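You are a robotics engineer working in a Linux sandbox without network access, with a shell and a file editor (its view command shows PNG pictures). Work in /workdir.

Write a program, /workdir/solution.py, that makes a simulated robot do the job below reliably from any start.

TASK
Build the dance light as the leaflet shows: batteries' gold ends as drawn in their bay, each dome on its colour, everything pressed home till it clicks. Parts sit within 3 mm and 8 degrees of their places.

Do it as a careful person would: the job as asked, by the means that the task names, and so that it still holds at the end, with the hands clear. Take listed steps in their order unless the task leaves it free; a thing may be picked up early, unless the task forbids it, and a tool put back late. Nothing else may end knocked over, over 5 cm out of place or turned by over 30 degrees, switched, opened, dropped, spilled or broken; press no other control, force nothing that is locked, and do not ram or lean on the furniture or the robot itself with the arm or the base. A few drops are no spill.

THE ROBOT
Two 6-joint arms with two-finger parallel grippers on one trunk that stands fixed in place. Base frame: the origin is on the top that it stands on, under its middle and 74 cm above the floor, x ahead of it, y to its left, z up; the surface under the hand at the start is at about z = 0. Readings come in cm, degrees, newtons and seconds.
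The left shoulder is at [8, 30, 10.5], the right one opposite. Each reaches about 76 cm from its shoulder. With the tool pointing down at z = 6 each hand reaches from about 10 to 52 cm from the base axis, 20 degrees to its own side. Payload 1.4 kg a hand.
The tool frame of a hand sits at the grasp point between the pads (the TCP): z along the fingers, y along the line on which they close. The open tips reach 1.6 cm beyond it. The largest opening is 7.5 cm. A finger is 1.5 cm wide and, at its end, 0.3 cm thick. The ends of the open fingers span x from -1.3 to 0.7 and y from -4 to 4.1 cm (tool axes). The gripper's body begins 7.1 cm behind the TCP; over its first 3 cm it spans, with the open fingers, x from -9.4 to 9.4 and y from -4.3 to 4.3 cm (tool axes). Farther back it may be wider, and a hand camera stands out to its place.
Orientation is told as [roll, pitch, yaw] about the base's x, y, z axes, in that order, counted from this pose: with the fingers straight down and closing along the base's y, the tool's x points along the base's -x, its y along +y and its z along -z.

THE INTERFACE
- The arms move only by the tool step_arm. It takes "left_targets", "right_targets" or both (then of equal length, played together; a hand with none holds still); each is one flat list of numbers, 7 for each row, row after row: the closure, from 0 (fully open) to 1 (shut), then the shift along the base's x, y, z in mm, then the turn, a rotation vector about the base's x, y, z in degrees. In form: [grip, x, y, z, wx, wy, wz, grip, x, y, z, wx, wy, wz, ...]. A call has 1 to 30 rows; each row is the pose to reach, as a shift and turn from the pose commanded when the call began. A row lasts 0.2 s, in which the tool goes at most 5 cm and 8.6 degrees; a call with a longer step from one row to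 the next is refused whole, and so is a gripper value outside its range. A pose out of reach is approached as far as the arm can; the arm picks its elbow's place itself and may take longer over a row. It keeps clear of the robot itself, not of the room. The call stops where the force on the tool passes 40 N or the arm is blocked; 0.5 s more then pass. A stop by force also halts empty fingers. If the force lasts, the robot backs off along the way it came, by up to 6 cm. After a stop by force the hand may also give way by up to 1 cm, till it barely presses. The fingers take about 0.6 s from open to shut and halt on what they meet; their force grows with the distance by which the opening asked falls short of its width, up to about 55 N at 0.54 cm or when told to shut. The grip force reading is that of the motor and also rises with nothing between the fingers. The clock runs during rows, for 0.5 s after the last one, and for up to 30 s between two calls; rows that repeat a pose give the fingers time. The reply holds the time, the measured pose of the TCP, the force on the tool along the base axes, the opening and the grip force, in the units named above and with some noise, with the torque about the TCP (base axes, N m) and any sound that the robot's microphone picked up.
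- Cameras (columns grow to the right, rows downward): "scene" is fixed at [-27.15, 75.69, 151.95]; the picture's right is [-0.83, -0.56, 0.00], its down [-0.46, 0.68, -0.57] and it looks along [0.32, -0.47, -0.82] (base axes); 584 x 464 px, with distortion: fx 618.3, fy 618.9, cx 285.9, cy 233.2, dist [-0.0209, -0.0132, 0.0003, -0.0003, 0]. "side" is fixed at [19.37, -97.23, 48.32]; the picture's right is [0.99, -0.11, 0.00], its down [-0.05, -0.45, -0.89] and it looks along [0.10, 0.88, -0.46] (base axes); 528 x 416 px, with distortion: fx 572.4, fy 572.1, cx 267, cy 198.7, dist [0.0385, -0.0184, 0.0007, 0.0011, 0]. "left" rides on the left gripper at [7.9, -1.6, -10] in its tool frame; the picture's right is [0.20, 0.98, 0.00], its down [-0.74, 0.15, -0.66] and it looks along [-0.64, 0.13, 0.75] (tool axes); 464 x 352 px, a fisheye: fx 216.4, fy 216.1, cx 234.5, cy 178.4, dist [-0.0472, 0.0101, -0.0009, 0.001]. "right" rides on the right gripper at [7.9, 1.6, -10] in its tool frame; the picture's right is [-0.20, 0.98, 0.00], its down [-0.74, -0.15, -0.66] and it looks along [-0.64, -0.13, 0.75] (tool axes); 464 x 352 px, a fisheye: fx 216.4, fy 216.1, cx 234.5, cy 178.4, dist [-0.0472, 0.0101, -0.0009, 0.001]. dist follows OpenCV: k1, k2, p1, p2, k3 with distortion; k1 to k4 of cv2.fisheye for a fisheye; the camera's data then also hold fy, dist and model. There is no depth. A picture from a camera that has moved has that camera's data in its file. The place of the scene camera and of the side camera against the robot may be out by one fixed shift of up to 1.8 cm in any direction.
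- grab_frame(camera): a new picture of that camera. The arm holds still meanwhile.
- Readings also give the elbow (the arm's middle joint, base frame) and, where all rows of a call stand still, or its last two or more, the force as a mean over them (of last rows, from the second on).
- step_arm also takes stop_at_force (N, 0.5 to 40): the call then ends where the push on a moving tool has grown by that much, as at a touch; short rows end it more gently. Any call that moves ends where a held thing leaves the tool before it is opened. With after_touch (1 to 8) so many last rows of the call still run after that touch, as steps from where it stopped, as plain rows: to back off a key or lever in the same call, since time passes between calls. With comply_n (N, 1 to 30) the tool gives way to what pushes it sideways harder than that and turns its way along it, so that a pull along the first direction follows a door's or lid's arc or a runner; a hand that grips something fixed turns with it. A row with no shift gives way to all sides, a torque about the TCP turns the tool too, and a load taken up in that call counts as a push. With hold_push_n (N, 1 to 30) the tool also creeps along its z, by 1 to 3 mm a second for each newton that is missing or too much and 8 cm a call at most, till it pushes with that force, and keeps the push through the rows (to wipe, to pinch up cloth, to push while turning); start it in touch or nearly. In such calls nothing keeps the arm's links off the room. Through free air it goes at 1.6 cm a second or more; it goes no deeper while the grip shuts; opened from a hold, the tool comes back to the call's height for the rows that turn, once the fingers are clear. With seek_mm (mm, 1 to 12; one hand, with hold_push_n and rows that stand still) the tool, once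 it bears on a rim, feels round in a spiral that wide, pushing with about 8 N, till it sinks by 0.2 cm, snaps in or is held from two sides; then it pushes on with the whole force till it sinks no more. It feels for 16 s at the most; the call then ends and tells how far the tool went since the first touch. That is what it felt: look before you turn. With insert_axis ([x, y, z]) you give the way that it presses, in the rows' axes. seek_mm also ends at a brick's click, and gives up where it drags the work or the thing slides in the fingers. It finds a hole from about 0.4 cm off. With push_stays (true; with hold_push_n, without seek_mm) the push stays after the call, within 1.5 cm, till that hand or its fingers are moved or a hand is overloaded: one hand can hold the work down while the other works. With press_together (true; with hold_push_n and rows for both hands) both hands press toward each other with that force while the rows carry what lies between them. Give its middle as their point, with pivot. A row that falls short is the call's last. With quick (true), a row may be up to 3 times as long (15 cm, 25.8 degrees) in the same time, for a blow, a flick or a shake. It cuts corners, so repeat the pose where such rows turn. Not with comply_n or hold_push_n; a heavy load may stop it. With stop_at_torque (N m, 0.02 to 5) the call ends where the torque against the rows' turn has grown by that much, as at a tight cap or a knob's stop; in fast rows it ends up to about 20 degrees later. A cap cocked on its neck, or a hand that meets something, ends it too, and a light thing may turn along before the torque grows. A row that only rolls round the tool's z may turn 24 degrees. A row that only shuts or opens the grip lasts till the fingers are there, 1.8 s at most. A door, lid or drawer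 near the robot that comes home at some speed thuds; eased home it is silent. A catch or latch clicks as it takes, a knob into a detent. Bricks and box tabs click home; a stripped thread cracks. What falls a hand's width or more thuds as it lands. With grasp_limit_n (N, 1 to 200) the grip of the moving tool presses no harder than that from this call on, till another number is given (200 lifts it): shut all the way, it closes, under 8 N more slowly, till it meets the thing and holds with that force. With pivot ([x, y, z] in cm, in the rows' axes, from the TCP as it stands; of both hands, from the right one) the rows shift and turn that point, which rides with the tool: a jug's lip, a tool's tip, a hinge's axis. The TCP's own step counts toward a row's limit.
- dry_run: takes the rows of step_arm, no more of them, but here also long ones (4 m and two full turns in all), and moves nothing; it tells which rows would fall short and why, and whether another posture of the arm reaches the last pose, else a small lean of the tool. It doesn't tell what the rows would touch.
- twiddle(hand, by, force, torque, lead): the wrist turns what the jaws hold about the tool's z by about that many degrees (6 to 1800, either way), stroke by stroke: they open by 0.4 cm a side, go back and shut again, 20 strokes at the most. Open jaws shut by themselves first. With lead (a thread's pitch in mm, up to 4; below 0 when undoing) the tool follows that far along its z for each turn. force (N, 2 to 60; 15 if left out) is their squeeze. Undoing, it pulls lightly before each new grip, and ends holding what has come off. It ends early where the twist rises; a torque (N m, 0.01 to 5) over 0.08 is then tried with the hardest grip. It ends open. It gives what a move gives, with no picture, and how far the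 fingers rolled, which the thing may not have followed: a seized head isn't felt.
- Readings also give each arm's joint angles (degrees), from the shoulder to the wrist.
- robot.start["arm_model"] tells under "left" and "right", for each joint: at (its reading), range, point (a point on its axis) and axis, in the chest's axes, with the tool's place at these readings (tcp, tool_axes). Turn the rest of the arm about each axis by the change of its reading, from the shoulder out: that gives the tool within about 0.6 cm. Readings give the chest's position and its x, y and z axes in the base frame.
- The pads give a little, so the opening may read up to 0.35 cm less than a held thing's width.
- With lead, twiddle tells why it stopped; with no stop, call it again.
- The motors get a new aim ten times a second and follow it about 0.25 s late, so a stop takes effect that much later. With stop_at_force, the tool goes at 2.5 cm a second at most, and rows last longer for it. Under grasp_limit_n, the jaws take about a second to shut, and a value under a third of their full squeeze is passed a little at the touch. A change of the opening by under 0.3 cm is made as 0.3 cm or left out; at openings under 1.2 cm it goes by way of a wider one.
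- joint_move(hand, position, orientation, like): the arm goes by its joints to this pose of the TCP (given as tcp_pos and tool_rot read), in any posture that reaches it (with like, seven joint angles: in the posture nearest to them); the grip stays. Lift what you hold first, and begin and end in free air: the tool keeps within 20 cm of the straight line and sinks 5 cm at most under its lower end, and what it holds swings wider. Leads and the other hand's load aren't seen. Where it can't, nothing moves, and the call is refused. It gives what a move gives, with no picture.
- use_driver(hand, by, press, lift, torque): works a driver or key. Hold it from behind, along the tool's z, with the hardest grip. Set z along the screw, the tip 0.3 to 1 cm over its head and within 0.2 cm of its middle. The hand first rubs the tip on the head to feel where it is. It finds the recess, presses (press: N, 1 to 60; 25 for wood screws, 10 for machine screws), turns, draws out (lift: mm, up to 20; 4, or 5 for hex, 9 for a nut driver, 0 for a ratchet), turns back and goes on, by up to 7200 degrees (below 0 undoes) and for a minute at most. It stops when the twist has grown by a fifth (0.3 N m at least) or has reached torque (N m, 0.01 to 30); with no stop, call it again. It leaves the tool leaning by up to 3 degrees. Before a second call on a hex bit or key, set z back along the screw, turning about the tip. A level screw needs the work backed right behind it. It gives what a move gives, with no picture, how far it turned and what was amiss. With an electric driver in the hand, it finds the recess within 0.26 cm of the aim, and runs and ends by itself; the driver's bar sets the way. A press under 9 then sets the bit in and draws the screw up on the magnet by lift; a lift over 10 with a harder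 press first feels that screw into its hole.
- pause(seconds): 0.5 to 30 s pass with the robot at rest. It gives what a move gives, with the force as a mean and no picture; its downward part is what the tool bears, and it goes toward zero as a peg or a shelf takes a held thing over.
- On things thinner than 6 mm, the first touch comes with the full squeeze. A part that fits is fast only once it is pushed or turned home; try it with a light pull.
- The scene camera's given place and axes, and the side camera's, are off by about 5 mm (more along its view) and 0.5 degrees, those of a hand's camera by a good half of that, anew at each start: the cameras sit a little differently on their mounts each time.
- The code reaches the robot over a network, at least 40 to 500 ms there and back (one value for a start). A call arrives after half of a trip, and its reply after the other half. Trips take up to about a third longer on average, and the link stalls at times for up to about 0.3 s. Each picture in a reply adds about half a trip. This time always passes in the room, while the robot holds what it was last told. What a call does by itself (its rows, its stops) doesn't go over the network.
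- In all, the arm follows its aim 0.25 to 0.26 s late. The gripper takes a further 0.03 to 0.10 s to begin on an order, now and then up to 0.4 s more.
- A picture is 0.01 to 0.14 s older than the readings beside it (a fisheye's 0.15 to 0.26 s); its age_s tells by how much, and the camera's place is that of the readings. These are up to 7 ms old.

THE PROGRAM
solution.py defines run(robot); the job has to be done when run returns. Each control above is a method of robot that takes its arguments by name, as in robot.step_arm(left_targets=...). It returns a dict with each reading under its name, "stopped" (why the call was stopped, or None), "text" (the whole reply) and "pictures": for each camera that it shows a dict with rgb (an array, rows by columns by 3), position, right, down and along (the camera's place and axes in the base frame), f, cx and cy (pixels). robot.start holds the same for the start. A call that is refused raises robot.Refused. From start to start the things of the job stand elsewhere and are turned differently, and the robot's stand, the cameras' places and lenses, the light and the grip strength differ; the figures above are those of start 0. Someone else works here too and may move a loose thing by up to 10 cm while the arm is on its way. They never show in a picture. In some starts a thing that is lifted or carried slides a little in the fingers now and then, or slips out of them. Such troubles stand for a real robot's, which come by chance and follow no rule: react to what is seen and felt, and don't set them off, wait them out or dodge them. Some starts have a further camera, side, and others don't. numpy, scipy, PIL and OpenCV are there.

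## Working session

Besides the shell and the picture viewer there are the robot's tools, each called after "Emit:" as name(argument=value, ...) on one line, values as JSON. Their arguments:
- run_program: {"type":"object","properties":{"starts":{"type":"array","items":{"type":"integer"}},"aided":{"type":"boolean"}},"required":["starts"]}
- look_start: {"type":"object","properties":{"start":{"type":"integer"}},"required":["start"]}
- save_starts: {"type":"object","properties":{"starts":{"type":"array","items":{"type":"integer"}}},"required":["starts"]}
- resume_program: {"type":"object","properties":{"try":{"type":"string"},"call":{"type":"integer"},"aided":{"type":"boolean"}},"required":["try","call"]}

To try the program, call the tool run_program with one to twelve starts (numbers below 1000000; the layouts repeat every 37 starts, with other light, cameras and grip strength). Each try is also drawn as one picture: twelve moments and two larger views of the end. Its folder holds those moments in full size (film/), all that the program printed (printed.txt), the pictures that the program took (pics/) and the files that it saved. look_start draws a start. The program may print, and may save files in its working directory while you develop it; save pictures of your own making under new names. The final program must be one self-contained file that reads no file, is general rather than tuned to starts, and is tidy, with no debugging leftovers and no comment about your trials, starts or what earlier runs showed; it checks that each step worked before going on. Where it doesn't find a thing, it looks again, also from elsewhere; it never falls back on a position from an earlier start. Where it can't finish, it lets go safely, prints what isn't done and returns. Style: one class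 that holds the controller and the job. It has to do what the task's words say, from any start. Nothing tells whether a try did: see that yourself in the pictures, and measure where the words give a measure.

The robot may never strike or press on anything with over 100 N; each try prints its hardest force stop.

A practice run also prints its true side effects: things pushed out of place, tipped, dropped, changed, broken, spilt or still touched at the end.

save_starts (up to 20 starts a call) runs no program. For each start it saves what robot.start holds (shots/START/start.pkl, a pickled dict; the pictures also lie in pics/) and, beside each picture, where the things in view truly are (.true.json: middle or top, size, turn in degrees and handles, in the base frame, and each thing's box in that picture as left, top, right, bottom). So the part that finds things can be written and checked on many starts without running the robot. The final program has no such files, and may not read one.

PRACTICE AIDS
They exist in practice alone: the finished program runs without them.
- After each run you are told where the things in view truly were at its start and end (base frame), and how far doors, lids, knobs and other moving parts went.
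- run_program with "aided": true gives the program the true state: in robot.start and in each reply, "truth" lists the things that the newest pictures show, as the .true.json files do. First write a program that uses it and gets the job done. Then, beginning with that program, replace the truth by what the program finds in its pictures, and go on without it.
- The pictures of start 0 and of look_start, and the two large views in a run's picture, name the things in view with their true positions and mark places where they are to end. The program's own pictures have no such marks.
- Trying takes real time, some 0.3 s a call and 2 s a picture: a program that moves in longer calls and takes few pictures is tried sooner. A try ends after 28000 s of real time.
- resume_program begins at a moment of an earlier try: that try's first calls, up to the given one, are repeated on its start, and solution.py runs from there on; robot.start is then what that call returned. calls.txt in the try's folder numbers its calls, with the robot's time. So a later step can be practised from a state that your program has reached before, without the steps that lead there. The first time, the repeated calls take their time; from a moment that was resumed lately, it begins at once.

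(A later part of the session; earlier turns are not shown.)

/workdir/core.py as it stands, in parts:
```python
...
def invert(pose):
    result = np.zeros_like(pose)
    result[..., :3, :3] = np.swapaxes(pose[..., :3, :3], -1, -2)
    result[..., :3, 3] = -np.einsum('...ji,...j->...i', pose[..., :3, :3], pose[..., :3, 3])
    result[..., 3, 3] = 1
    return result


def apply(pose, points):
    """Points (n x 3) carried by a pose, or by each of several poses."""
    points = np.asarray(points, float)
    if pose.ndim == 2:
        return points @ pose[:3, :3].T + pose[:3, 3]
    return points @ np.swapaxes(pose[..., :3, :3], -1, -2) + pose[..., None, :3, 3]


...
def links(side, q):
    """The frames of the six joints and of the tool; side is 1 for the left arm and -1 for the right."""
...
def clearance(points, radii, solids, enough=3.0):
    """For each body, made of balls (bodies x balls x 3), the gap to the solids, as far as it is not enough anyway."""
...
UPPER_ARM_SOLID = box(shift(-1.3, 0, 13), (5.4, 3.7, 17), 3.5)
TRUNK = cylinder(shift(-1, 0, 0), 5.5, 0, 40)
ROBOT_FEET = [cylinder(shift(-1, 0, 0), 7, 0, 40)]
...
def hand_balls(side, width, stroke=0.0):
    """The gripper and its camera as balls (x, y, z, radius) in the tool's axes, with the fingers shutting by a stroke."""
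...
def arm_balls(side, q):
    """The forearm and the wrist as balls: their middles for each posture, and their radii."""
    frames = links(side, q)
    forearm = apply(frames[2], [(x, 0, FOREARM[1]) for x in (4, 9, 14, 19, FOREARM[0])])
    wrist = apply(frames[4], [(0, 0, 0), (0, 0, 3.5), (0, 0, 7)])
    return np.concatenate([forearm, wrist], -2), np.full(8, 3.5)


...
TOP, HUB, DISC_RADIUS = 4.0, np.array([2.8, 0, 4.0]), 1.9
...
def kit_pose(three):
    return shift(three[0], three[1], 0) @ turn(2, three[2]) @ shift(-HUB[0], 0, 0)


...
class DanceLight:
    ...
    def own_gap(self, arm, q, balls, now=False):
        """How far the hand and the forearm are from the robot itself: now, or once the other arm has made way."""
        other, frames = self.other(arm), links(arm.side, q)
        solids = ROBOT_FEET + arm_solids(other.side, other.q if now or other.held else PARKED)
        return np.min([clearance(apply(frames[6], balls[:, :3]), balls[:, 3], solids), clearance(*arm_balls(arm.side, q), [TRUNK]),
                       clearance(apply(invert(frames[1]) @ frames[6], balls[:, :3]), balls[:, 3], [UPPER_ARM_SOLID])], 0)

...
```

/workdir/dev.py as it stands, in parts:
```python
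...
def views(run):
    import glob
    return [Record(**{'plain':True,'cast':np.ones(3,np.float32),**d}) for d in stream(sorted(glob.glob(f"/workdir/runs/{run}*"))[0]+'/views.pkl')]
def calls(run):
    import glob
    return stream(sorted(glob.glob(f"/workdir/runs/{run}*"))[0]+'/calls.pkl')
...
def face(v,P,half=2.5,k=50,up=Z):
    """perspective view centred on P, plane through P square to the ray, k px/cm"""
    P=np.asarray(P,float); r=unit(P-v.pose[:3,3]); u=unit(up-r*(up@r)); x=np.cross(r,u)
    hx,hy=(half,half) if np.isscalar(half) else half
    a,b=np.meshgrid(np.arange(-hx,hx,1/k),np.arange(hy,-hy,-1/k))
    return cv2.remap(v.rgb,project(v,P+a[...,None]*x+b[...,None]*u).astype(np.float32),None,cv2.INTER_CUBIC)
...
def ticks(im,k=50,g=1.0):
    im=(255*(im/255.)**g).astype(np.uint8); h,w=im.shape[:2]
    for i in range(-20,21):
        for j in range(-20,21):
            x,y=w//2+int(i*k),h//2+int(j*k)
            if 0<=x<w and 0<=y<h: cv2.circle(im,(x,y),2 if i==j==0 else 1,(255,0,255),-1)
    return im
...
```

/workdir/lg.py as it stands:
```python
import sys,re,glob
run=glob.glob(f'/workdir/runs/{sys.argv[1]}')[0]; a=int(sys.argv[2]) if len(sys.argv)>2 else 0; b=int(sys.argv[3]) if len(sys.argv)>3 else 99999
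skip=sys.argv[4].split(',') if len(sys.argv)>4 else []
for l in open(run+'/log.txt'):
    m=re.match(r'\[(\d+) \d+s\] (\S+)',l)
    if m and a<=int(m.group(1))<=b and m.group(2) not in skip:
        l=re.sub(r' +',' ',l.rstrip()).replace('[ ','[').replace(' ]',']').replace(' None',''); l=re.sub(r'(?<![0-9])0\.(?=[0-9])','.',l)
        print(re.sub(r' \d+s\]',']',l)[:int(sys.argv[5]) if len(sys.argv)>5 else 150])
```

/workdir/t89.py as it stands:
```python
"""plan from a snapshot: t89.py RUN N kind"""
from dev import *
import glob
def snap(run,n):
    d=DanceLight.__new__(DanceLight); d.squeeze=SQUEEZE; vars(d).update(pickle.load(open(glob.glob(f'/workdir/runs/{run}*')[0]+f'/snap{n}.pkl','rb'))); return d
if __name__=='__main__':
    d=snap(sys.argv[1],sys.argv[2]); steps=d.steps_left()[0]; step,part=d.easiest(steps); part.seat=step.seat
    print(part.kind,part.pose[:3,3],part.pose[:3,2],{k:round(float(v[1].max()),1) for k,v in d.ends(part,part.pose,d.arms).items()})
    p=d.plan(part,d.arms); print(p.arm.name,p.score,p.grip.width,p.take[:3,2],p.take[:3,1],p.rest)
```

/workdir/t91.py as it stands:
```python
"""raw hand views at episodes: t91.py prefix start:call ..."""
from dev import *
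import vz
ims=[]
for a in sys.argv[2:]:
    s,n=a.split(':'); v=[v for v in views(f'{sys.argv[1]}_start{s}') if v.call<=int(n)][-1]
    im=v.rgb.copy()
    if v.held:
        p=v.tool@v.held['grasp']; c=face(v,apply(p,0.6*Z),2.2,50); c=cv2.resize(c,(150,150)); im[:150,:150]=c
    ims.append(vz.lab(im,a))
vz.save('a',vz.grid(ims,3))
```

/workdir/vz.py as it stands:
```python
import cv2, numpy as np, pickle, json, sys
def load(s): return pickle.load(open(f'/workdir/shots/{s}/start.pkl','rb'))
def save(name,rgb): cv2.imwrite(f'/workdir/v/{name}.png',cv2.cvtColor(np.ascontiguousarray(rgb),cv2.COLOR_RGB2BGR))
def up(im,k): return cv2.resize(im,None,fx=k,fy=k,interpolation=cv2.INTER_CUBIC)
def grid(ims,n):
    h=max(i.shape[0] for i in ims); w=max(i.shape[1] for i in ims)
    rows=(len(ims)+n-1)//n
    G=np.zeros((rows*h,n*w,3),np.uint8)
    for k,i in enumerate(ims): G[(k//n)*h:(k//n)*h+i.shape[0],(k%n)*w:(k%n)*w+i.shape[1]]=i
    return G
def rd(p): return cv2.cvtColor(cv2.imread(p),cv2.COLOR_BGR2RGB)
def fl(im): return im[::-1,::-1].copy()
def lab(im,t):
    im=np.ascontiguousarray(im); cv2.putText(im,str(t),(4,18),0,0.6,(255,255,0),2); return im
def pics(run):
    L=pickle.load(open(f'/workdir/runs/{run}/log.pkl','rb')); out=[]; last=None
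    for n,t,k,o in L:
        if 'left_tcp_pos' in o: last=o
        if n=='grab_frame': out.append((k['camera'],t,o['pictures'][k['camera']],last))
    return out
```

```bash
cd /workdir && export OMP_NUM_THREADS=1 OPENBLAS_NUM_THREADS=1; cat > t93.py <<'E'
from dev import *
import vz
from t89 import snap
for n,name,k,o in calls('036_start54'):
    t=o.get('text','')
    if 'out of reach' in t:
        print(n,[l for l in t.split('\n') if 'out of reach' in l][0][:300])
        d=snap('036_start54',711); a=d.arms[1]; q=np.delete(o['right_joint angles'],2)
        b=hand_balls(-1,o['right_gripper_width']); fr=links(-1,q[None])
        print(d.own_gap(a,q[None],b), clearance(apply(fr[6],b[:,:3]),b[:,3],ROBOT_FEET), clearance(apply(invert(fr[1])@fr[6],b[:,:3]),b[:,3],[UPPER_ARM_SOLID]),clearance(*arm_balls(-1,q[None]),[TRUNK]))
V=[v for v in views('036_start54') if 1208<=v.call<=1322]
print([(v.call,v.arm) for v in V])
V=[v for v in V if v.call in(1208,1209,1211,1212,1219,1220,1302,1303)]
ims=[]
for v in V[:8]:
    kit=kit_pose(v.state[34:]); ims.append(vz.lab(ticks(face(v,apply(kit,HUB+[0,0,7.5]),3.5,50)),f'{v.call}{v.arm}'))
vz.save('a',vz.grid(ims,4))
E
python3 t93.py
```

```text
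724 right hand out of reach, approached as far as the arm can: row 2 (row 2: the arm would meet the robot's body; short by 0.5 cm and 0.0 degrees)
[0.42] [0.42] [0.5] [3.]
912 right hand out of reach, approached as far as the arm can: row 3 (row 3: the arm would meet the robot's body; short by 0.4 cm and 0.0 degrees)
[0.4] [0.4] [0.47] [3.]
928 right hand out of reach, approached as far as the arm can: row 1 (row 1: the arm would meet the robot's body; short by 0.6 cm and 1.0 degrees)
[0.64] [0.64] [0.8] [3.]
941 right hand out of reach, approached as far as the arm can: row 20 (row 20: the arm would meet the robot's body; short by 0.6 cm and 4.0 degrees)
[-0.15] [0.69] [-0.15] [3.]
[(1209, 'right'), (1211, 'left'), (1212, 'right'), (1219, 'left'), (1220, 'right'), (1226, 'left'), (1227, 'right'), (1233, 'left'), (1234, 'right'), (1240, 'left'), (1241, 'right'), (1247, 'left'), (1248, 'right'), (1254, 'left'), (1255, 'right'), (1261, 'left'), (1262, 'right'), (1267, 'left'), (1268, 'right'), (1274, 'left'), (1275, 'right'), (1281, 'left'), (1282, 'right'), (1288, 'left'), (1289, 'right'), (1295, 'left'), (1296, 'right'), (1302, 'left'), (1303, 'right'), (1313, 'right'), (1315, 'right'), (1318, 'right'), (1320, 'right'), (1322, 'left')]
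```

View /workdir/v/a.png

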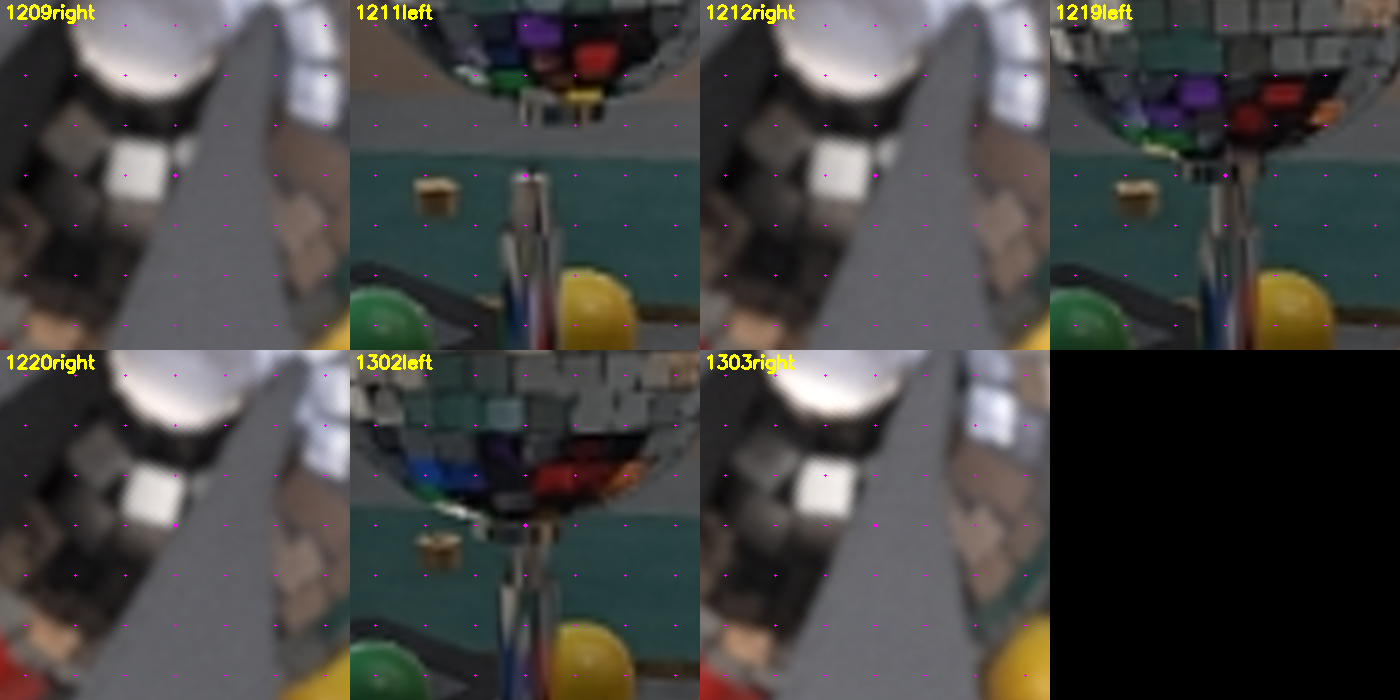

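```bash
cd /workdir && export OMP_NUM_THREADS=1 OPENBLAS_NUM_THREADS=1; cat > t94.py <<'E'
"""all pecks of a kind: t94.py GLOB kind"""
import sys,re,glob
for run in sorted(sum([glob.glob('/workdir/runs/'+g) for g in sys.argv[1].split(',')],[])):
    kind=None; out=''
    for l in open(run+'/log.txt'):
        w=l.split()
        if len(w)<3: continue
        if w[2]=='=====': kind=w[3]; out+=' |' if kind==sys.argv[2] else ''
        if w[2]=='fasten': kind=w[3]; out+=' F' if kind==sys.argv[2] else ''
        if kind!=sys.argv[2]: continue
        if w[2]=='peck':
            x=[float(t) for t in re.findall(r'-?\d+\.\d*',l.split('peck')[1])]; out+=' (%d,%d,%d)'%tuple(round(100*t) for t in x[3:6])
        if w[2] in('snap','pop'): out+=' '+w[2]
        if w[2]=='press': out+='p'
    print(run.split('runs/')[1].replace('start',''),out[:330])
E
python3 t94.py '036*,034*,031*' ball; python3 lg.py 036_start54 1176 1213 x 130
```

```text
031_10  | | | (8,-3,108) (-11,-2,20)pp
031_11 
031_12 
031_13  |
031_14 
031_26 
031_27 
031_3  | (15,6,109) (1,-36,6)p
031_34 
031_4  | (0,-8,115) (-9,6,115) (19,5,103) (-13,19,104) (-2,-16,106) (1,15,98) (-17,-27,97) (-29,-8,106) (21,17,107) (36,-5,96) (17,-32,-3)p
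031_6  | (18,-17,112) (-13,14,19)pp
031_9 
034_38  | (30,-1,121) (25,-9,119) (-15,4,116) (4,2,125) (-10,-16,132) (-5,16,34)pp Fp snapp
034_52 
036_39  | (6,-4,8)p snapp
036_42  | | | (15,35,123) (-9,-20,35)pp Fpp (-9,1,109) (-1,9,3)p snapp
036_44  | (20,-5,98) (-19,-18,-2)p snapp
036_45 
036_53  | (10,-1,114) (-12,-12,110) (-10,4,105) (5,10,108) (8,-39,4)p snapp
036_54  | (20,-12,115) (5,-11,122) (-3,14,112) (-4,-19,121) (-24,1,111) (11,12,120) (-2,7,130) (-31,-24,111) (-17,22,135) (28,6,103) (-6,-15,112) (11,57,131) (11,21,154) (72,-4,248)
036_55  | (20,-10,6)p snapp
036_56  | (2,-20,10)p snapp
036_57  | | | | (8,-20,9) snapp
036_58  | (4,6,5)p snapp
036_59  | (8,10,13)p snapp
036_60  | | (2,-10,110) (-4,16,111) (-2,-11,103) (28,6,3)p snapp
[1176] snap spindle
[1176] press 18 [.17 -.26 -.42] [0. 1.4 20.1] True
[1180] ===== ball [2.8 0. 14.55] [41.7 -17.55 4.58]
[1187] inspect 3 [-.55 -.75 .73] [-.01 -.02 1.] .67 .11
[1187] plan right True 11.83 1.95 [.09 .77 -.63] [.77 -0. -.64] [79.79 18.33 85.8 69.65 139.74 -104.36]
[1191] hover [-.02 .09 -.02] .86 -.0
[1194] shut 1.86 [.17 .05 .8]
[1209] held [.06 -.2 -.08] 1.38 .72 1.86
[1211] spindle [-.07 .05 -.08] .52 [-2.16 23.32 3.81] [-.01 -1. .01]
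[1212] held [-.45 -.03 .35] 2.11 .72 1.86
```

```bash
cd /workdir && python3 lg.py 036_start39 492 600 kit,peck,press,snap,held 135 | head -n 34; echo; python3 lg.py 036_start55 375 510 kit,peck,press,snap,held 135 | head -n 30; echo; python3 lg.py 036_start57 270 330 kit,peck,press,snap,held 135 | head
```

```text
[494] ===== bulb [5.4 -4.5 4.65] [35.13 42.87 .72]
[499] inspect 2 [.19 -.15 -.03] [.97 -.26 0.] .83 .4
[499] plan left [14.78 16.45 .7] -.82 1.4 [.06 .2 -.98] [-0. 0. -1.] [77.22 -19.43 144.3 54.58 90.22 -71.]
[503] hover [-.04 -.01 -.01] .59 .13
[509] shut 1.1 [-.09 .09 1.76]
[512] Setback: the fingers missed the bulb
[516] ===== bulb [5.4 -4.5 4.65] [35.24 42.64 .68]
[520] inspect 2 [-.09 -.19 .04] [.96 -.27 0.] .83 .46
[520] plan left [18.78 16.45 .7] -.82 1.4 [-.25 .07 -.97] [.22 .13 -.97] [78.48 -10.04 142.47 51.61 104.66 -69.21]
[524] hover [-.06 -.03 -.03] .68 .14
[530] shut .0 [-.52 -.13 1.97]
[533] Setback: the fingers missed the bulb
[537] ===== bulb [5.4 -4.5 4.65] [35.1 42.43 .7]
[542] inspect 2 [-.4 .12 -.01] [.97 -.23 .01] .92 .92
[542] plan left [14. 2.9 .7] -.83 1.4 [-.25 .06 -.97] [-0. .26 -.97] [79.18 31.43 91.8 70.56 93.37 -8.78]
[546] hover [-.07 -.04 -.04] .7 .14
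[552] shut 1.1 [-.24 .49 1.69]
[555] Setback: the fingers missed the bulb
[559] ===== bulb [5.4 -4.5 4.65] [34.63 42.47 .65]
[563] inspect 2 [-.26 -.64 .03] [.96 -.27 0.] .61 .61
[565] inspect 3 [-.25 -.62 .04] [.97 -.24 .01] .63 .63
[565] plan left [14.78 16.45 .7] -.82 1.4 [.01 -0. -1.] [-0. 0. -1.] [77.22 -19.27 144.57 54.16 90.22 -70.99]
[568] hover [.01 -.02 -0.] .63 .13
[574] shut 1.27 [-.08 .1 1.53]
[590] inspect 2 [.2 .22 -.01] [-.86 -.51 0.] .93 .62
[590] plan right True 1.62 1.4 [.43 .25 -.87] [-.27 .82 -.5] [19.43 42.02 89.76 48.13 31.7 92.48]
[593] hover [.05 .02 -.01] .76 .08
[597] shut 1.26 [-.1 .05 1.19]

[379] inspect 2 [.29 .1 -.79] [.96 -.29 0.] .85 .46
[379] plan left [19.22 .45 .7] -.8 1.4 [.06 .2 -.98] [-0. -0. -1.] [58.85 25.99 95.9 58.92 89.01 27.48]
[383] hover [-.06 .03 -0.] .64 .14
[389] shut .0 [.01 -.53 2.06]
[392] Setback: the fingers missed the bulb
[396] ===== bulb [.2 -4.5 4.65] [39.2 46.35 .67]
[401] inspect 2 [-.01 -.18 .01] [.95 -.31 .01] .76 .57
[401] plan left [15.22 14.45 .7] -.02 1.4 [.07 .2 -.98] [-0. -0. -1.] [50.04 -2.24 130.92 52.54 89.04 18.67]
[405] hover [-.03 -.04 -0.] .64 .15
[411] shut .0 [.15 -.27 1.98]
[414] Setback: the fingers missed the bulb
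[418] ===== bulb [-2.4 0. 4.65] [39.16 46.16 .67]
[422] inspect 2 [.32 1.09 .05] [.96 -.29 .01] .8 .8
[422] plan left [15.22 -1.55 .7] -.81 1.4 [-.02 .22 -.97] [-.08 .04 -1.] [64.35 29.91 90.95 64.02 86.09 32.84]
[426] hover [.02 -.03 .01] .66 .15
[432] shut 1.24 [.04 .01 1.31]
[451] inspect 2 [.18 .12 -.02] [.84 -.54 .01] .94 .73
[451] plan right True 1.25 1.4 [-.59 .38 -.71] [-.35 .61 -.71] [39.77 37.67 84.62 43.27 44.62 103.72]
[455] hover [-.06 -.06 0.] .56 .08
[458] shut 1.26 [-.03 -.05 1.14]
[474] ===== bulb [.2 -4.5 4.65] [38.81 32.6 1.55]
[480] inspect 2 [.11 .31 -.08] [.48 -.88 0.] .85 .44
[480] plan left [44.78 -2.45 .7] -.05 1.4 [-.12 .23 -.97] [.22 -.13 -.97] [38.65 52.57 50.83 62.32 91.58 7.05]
[485] hover [.05 -.03 -.06] .83 .15
[488] shut 1.24 [.06 -.01 1.11]
[504] inspect 2 [.29 .08 -.12] [-.88 .48 0.] .15 .15
[504] Setback: the bulb is not where it was seen

[271] ===== bulb [8. 0. 4.65] [34.31 40.82 1.32]
[276] inspect 2 [.34 .11 -.58] [.86 .51 0.] .83 .49
[276] plan left [20.9 50. .7] -2.88 2.5 [-.16 .27 -.95] [-0. -.1 -.99] [-61.17 12.73 116.6 56.76 90.72 26.38]
[281] hover [-.05 -.13 0.] .82 .15
[287] shut 1.03 [-.61 .26 1.72]
[290] Setback: the fingers missed the bulb
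[294] ===== bulb [5.4 4.5 4.65] [34.59 40.81 .74]
[298] inspect 2 [-.97 .82 -.01] [.86 .52 0.] .95 .69
[298] plan left [33.55 -7.22 .7] -1.85 2.5 [-.05 .09 -.99] [.09 .05 -.99] [62.43 46.79 62.74 70.26 98.53 -89.91]
[301] hover [.04 -.05 .01] .82 .14
```

```bash
cd /workdir && python3 lg.py 036_start58 585 960 kit,peck,press,snap,held,inspect 125 | grep -v "^\[[0-9]*\] stock" | head -n 66
```

```text
[589] ===== dome purple [5.4 -4.5 4.] [12.71 -25.82 1.98]
[594] plan left [24. 26. .8] 2.86 2.8 [-.61 -.47 -.64] [.07 .64 -.77] [48.74 15.12 127.15 63.1 116.57 -38.59]
[599] hover [.04 .02 -.02] .26 -.47
[599] Setback: the dome is no longer under the hand
[604] ===== dome red [8. 0. 4.] [38.63 -29.31 2.25]
[615] plan left [22. 24. .8] 4.36 2.8 [.67 -.4 -.63] [-.07 .64 -.77] [49.69 20.7 120.59 69.22 109.71 -26.52]
[618] hover [.03 -.12 -.11] .77 -.06
[625] shut .0 [1.78 1.2 1.52]
[628] Setback: the fingers missed the dome
[632] ===== dome red [8. 0. 4.] [38.72 -29.37 2.13]
[638] Setback: the dome is not where it was seen
[679] ===== dome red [8. 0. 4.] [37.9 -31.28 2.31]
[683] plan right [22. -50. 0.] 5.53 2.8 [.71 -.28 -.65] [-.59 -.26 -.77] [-26.84 31.46 106.27 70.62 119.41 -40.7]
[687] hover [-.01 -.09 .08] .36 -.55
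[687] Setback: the dome is no longer under the hand
[691] ===== dome purple [5.4 -4.5 4.] [12.64 -25.81 1.38]
[696] plan right [24. -31.6 2.2] 2.77 2.8 [.03 -.43 -.9] [0. -.17 -.98] [19.9 -10.69 137.3 56.82 98.64 -67.42]
[700] hover [-.03 .08 .04] .81 -.0
[704] shut 2.63 [-.03 .03 1.34]
[721] plan left [26. 24. .8] 8.67 2.8 [.01 -.7 -.72] [-.07 .64 -.77] [43.69 25.1 114.13 69.12 113.12 -31.93]
[725] hover [-.19 .11 -.04] .72 -.07
[731] shut 2.63 [.14 -.06 1.15]
[747] plan left True 12.3 2.8 [-0. 0. -1.] [0. 0. -1.] [77.75 10.77 104.35 60.11 87.63 -16.67]
[751] hover [.01 -.02 .08] .85 -.01
[754] shut 2.66 [-.05 .08 .76]
[771] ===== dome red [8. 0. 4.] [37.93 -31.27 2.3]
[778] plan right [26. -30. .8] 4.22 2.8 [.7 -.28 -.65] [.2 .61 -.77] [-43.66 5.95 138.6 54.32 54.23 60.75]
[782] hover [.07 -.04 -0.] .31 -.6
[782] Setback: the dome is no longer under the hand
[786] ===== dome orange [5.4 4.5 4.] [19.25 -18.55 2.24]
[791] plan right [42. -50. 0.] 8.2 2.8 [-.52 .36 -.78] [.51 .57 -.64] [-45.2 34.93 88.06 58.57 40.15 -91.78]
[796] hover [.02 -.03 .05] .89 -.02
[799] shut 2.63 [-.03 .18 .66]
[817] plan right True 12.32 2.8 [-0. 0. -1.] [0. 0. -1.] [74.13 4.97 111.87 61.84 88.78 -31.43]
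[821] hover [.04 -.02 .01] .89 -.07
[824] shut 2.63 [-.16 -.15 .4]
[847] ===== dome yellow [.2 4.5 4.] [29.79 -35.34 2.29]
[852] plan right [24.8 -29.39 2.2] 7.33 2.8 [.17 .19 -.97] [-.13 .22 -.97] [-15.89 1.35 129.75 59.52 79.04 45.58]
[856] hover [.11 -.12 .11] .91 -.0
[859] shut 2.66 [.03 .07 .66]
[875] plan right True 10.12 2.8 [.38 -.66 -.65] [-.52 .38 -.77] [30.54 18.15 114.4 64.67 52.41 62.91]
[880] hover [.06 .08 -.01] .8 -.0
[884] shut 2.66 [.08 .08 .95]
[899] ===== dome red [8. 0. 4.] [37.89 -31.27 2.32]
[904] plan right [32. -32. .8] 5.88 2.8 [.71 -.28 -.65] [-.07 .64 -.77] [-32.52 29.34 107.93 69.4 59.03 46.53]
[908] hover [.08 .03 .05] .32 -.6
[908] Setback: the dome is no longer under the hand
[912] ===== dome red [8. 0. 4.] [37.92 -31.25 2.36]
[917] plan right [32. -32. .8] 3.68 2.8 [.7 -.29 -.65] [.2 .61 -.77] [-38. 16.32 125.86 52.7 52.41 67.44]
[921] hover [.05 -0. .06] .28 -.6
[921] Setback: the dome is no longer under the hand
[925] ===== dome red [8. 0. 4.] [37.96 -31.28 2.32]
[934] Setback: there is no way to take the dome
[938] ===== dome red [8. 0. 4.] [37.91 -31.24 2.19]
[953] plan left [26. 24. .8] 4.32 2.8 [.62 -.52 -.59] [-.07 .64 -.77] [43.91 25.16 113.53 69.73 113. -31.8]
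[958] hover [.04 -.07 -.08] .42 -.21
```

```bash
cd /workdir && export OMP_NUM_THREADS=1 OPENBLAS_NUM_THREADS=1; python3 t91.py 036 58:599 58:618 58:687 58:782 58:934 58:958
```

```text
(no output)
```

View /workdir/v/a.png

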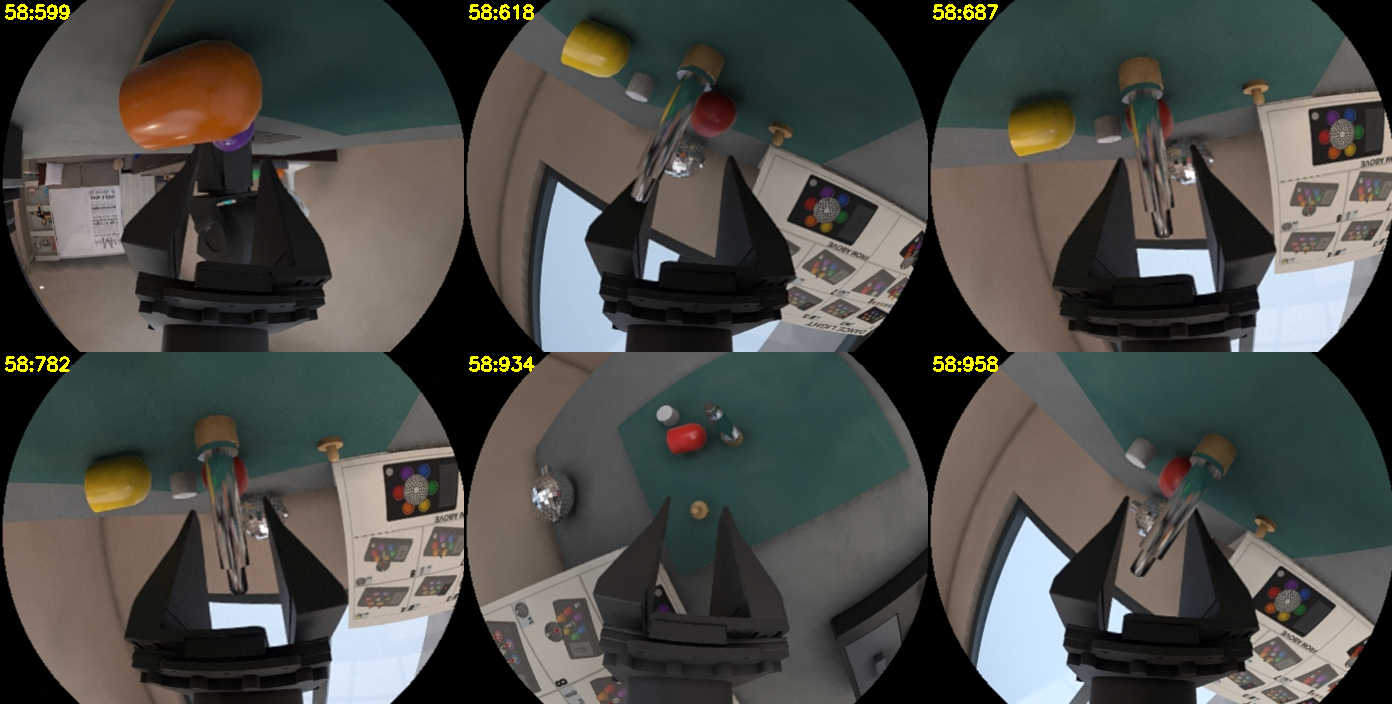

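```bash
cd /workdir && python3 lg.py 036_start42 755 850 kit,peck,press,snap,held,inspect 125 | head -n 16; echo; python3 lg.py 036_start42 1090 1200 kit,peck,press,snap,held 125 | head -n 22; echo;  python3 lg.py 036_start60 815 860 kit,peck,press,snap 125 | head -n 12; echo; python3 lg.py 036_start57 915 1110 kit,peck,press,snap,hover,inspect 125 | head -n 30
```

```text
[764] ===== dome orange [5.4 4.5 4.] [15.32 -39.46 1.45]
[770] Setback: there is no way to take the dome
[774] ===== dome green [-2.4 0. 4.] [25.34 -30.3 2.21]
[779] plan right [33.6 16. 2.2] 4.9 2.8 [.04 -.33 -.94] [.34 0. -.94] [71.58 49.85 58.08 62.13 110.71 -109.38]
[783] hover [.02 .06 .05] .78 -.0
[786] shut 2.62 [.06 -.09 .81]
[801] plan right True 7.83 2.8 [.76 -.01 -.65] [-.07 .64 -.77] [23.86 -5.57 140.77 28.72 53.89 112.98]
[806] hover [-.04 -.02 -.2] .6 -.04
[812] shut 2.66 [-.24 .3 .75]
[829] ===== dome purple [5.4 -4.5 4.] [15.54 -28.44 1.47]
[834] plan right [26.8 -29.39 2.2] 7.33 2.8 [-.48 -.06 -.87] [.25 -.43 -.87] [43.79 -8. 144.92 48.77 121. -74.35]
[838] hover [.04 -.03 .03] .81 -.02
[842] shut 2.64 [-0. .01 .9]

[1095] inspect 3 [-.2 -.33 -.46] [-.39 -.51 .76] .26 .09
[1097] inspect 4 [-.2 -.5 -.51] [-.32 .09 .94] .42 .06
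[1097] plan left True 10.06 1.95 [.62 -.14 -.77] [.17 -.3 -.94] [64.49 15.4 67.69 76. 89.58 5.75]
[1101] hover [-.29 .45 -.43] .16 -.0
[1104] shut .0 [-.23 -.07 .53]
[1107] Setback: the fingers missed the ball
[1111] ===== ball [2.8 0. 14.55] [41.5 1.41 3.74]
[1118] inspect 3 [2.94 -.66 .05] [-.35 -.45 .82] .1 .02
[1118] Setback: the ball is not where it was seen
[1161] stock ball:.19@48,2
[1161] ===== ball [2.8 0. 14.55] [47.75 1.85 3.78]
[1168] inspect 3 [.45 -.02 -.04] [1. .08 -0.] .54 .16
[1170] inspect 4 [.43 -.03 -.02] [1. .09 -0.] .55 .16
[1178] inspect 3 [.06 .12 -.02] [1. .03 .03] .5 .44
[1180] inspect 4 [-.28 .1 .04] [1. .03 .03] .57 .7
[1180] plan left [28. 22. 4.58] 4.3 7.2 [.52 .02 -.85] [.01 -.02 -1.] [24.52 1.54 114.28 63.24 87.53 -34.18]
[1184] hover [-.07 -.03 .08] .88 -.0
[1189] nip 6.15 1.2
[1192] nip 6.84 .56
[1195] shut 7.14 [.31 .21 2.45]

[816] shut 2.65 [-.14 .17 .85]
[823] held [.07 -.07 -.04] .35 .79 2.65
[832] ===== dome blue [.2 -4.5 4.] [32.77 -32.39 2.28]
[839] inspect 2 [.26 -.25 .08] [-.63 .78 0.] .86 .16
[839] plan left True 8.52 2.8 [.48 -.59 -.64] [-.52 -.38 -.77] [41.65 35.17 87.37 65.58 49.49 76.44]
[840] Setback: no clear way for the left arm
[844] ===== dome blue [.2 -4.5 4.] [33.01 -32.66 2.37]
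[852] inspect 2 [-.28 .37 -.17] [-.61 .79 .01] .88 .18
[852] plan left True 6.85 2.8 [.46 -.6 -.65] [-.32 -.56 -.77] [41.52 18. 113.27 36.75 49.23 107.75]
[856] hover [-.12 -.02 -.32] .69 -.0

[916] ===== ball [2.8 0. 14.55] [46.35 -16.3 4.58]
[926] plan left True 12.01 1.95 [.7 -.23 -.67] [-.07 -.64 -.77] [19.16 -5.27 106.72 69.12 53.51 104.17]
[933] shut 1.89 [-.12 .08 .8]
[936] Setback: the left arm was stopped: stopped in row 6 (left hand): the held thing left the tool; the commanded pose is no
[982] stock ball:.3@17,-9
[982] ===== ball [2.8 0. 14.55] [16.9 -9.15 3.78]
[989] plan right [40. -42. 3.78] 4.3 7.2 [-.05 -.04 -1.] [-.01 -.02 -1.] [-25.83 21.94 92.03 69.85 89.96 96.94]
[998] shut 7.13 [.26 -.13 3.]
[1017] plan right True 9.07 1.95 [.21 .59 -.78] [.94 -0. -.34] [80.29 18.57 99.85 40.68 155.84 -112.07]
[1027] shut 1.89 [-.05 .01 .93]
[1030] Setback: the right arm was stopped: stopped in row 4 (right hand): the held thing left the tool; the commanded pose is
[1070] stock ball:.23@42,-45
[1070] ===== ball [2.8 0. 14.55] [41.7 -45.35 3.78]
[1076] plan right [34. -26. 4.58] 5.41 1.95 [.15 .4 -.9] [.28 -.16 -.95] [33.69 -11.88 142.15 44.63 105. -114.7]
[1084] shut .0 [.07 -.01 1.11]
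[1087] Setback: the fingers missed the ball
[1092] ===== ball [2.8 0. 14.55] [41.79 -44.97 3.83]
[1101] plan right True 8.12 1.95 [.67 .25 -.7] [.94 -0. -.34] [80.3 18.57 99.85 40.68 155.85 -112.08]
[1109] shut 1.91 [-.07 -.02 .77]
```

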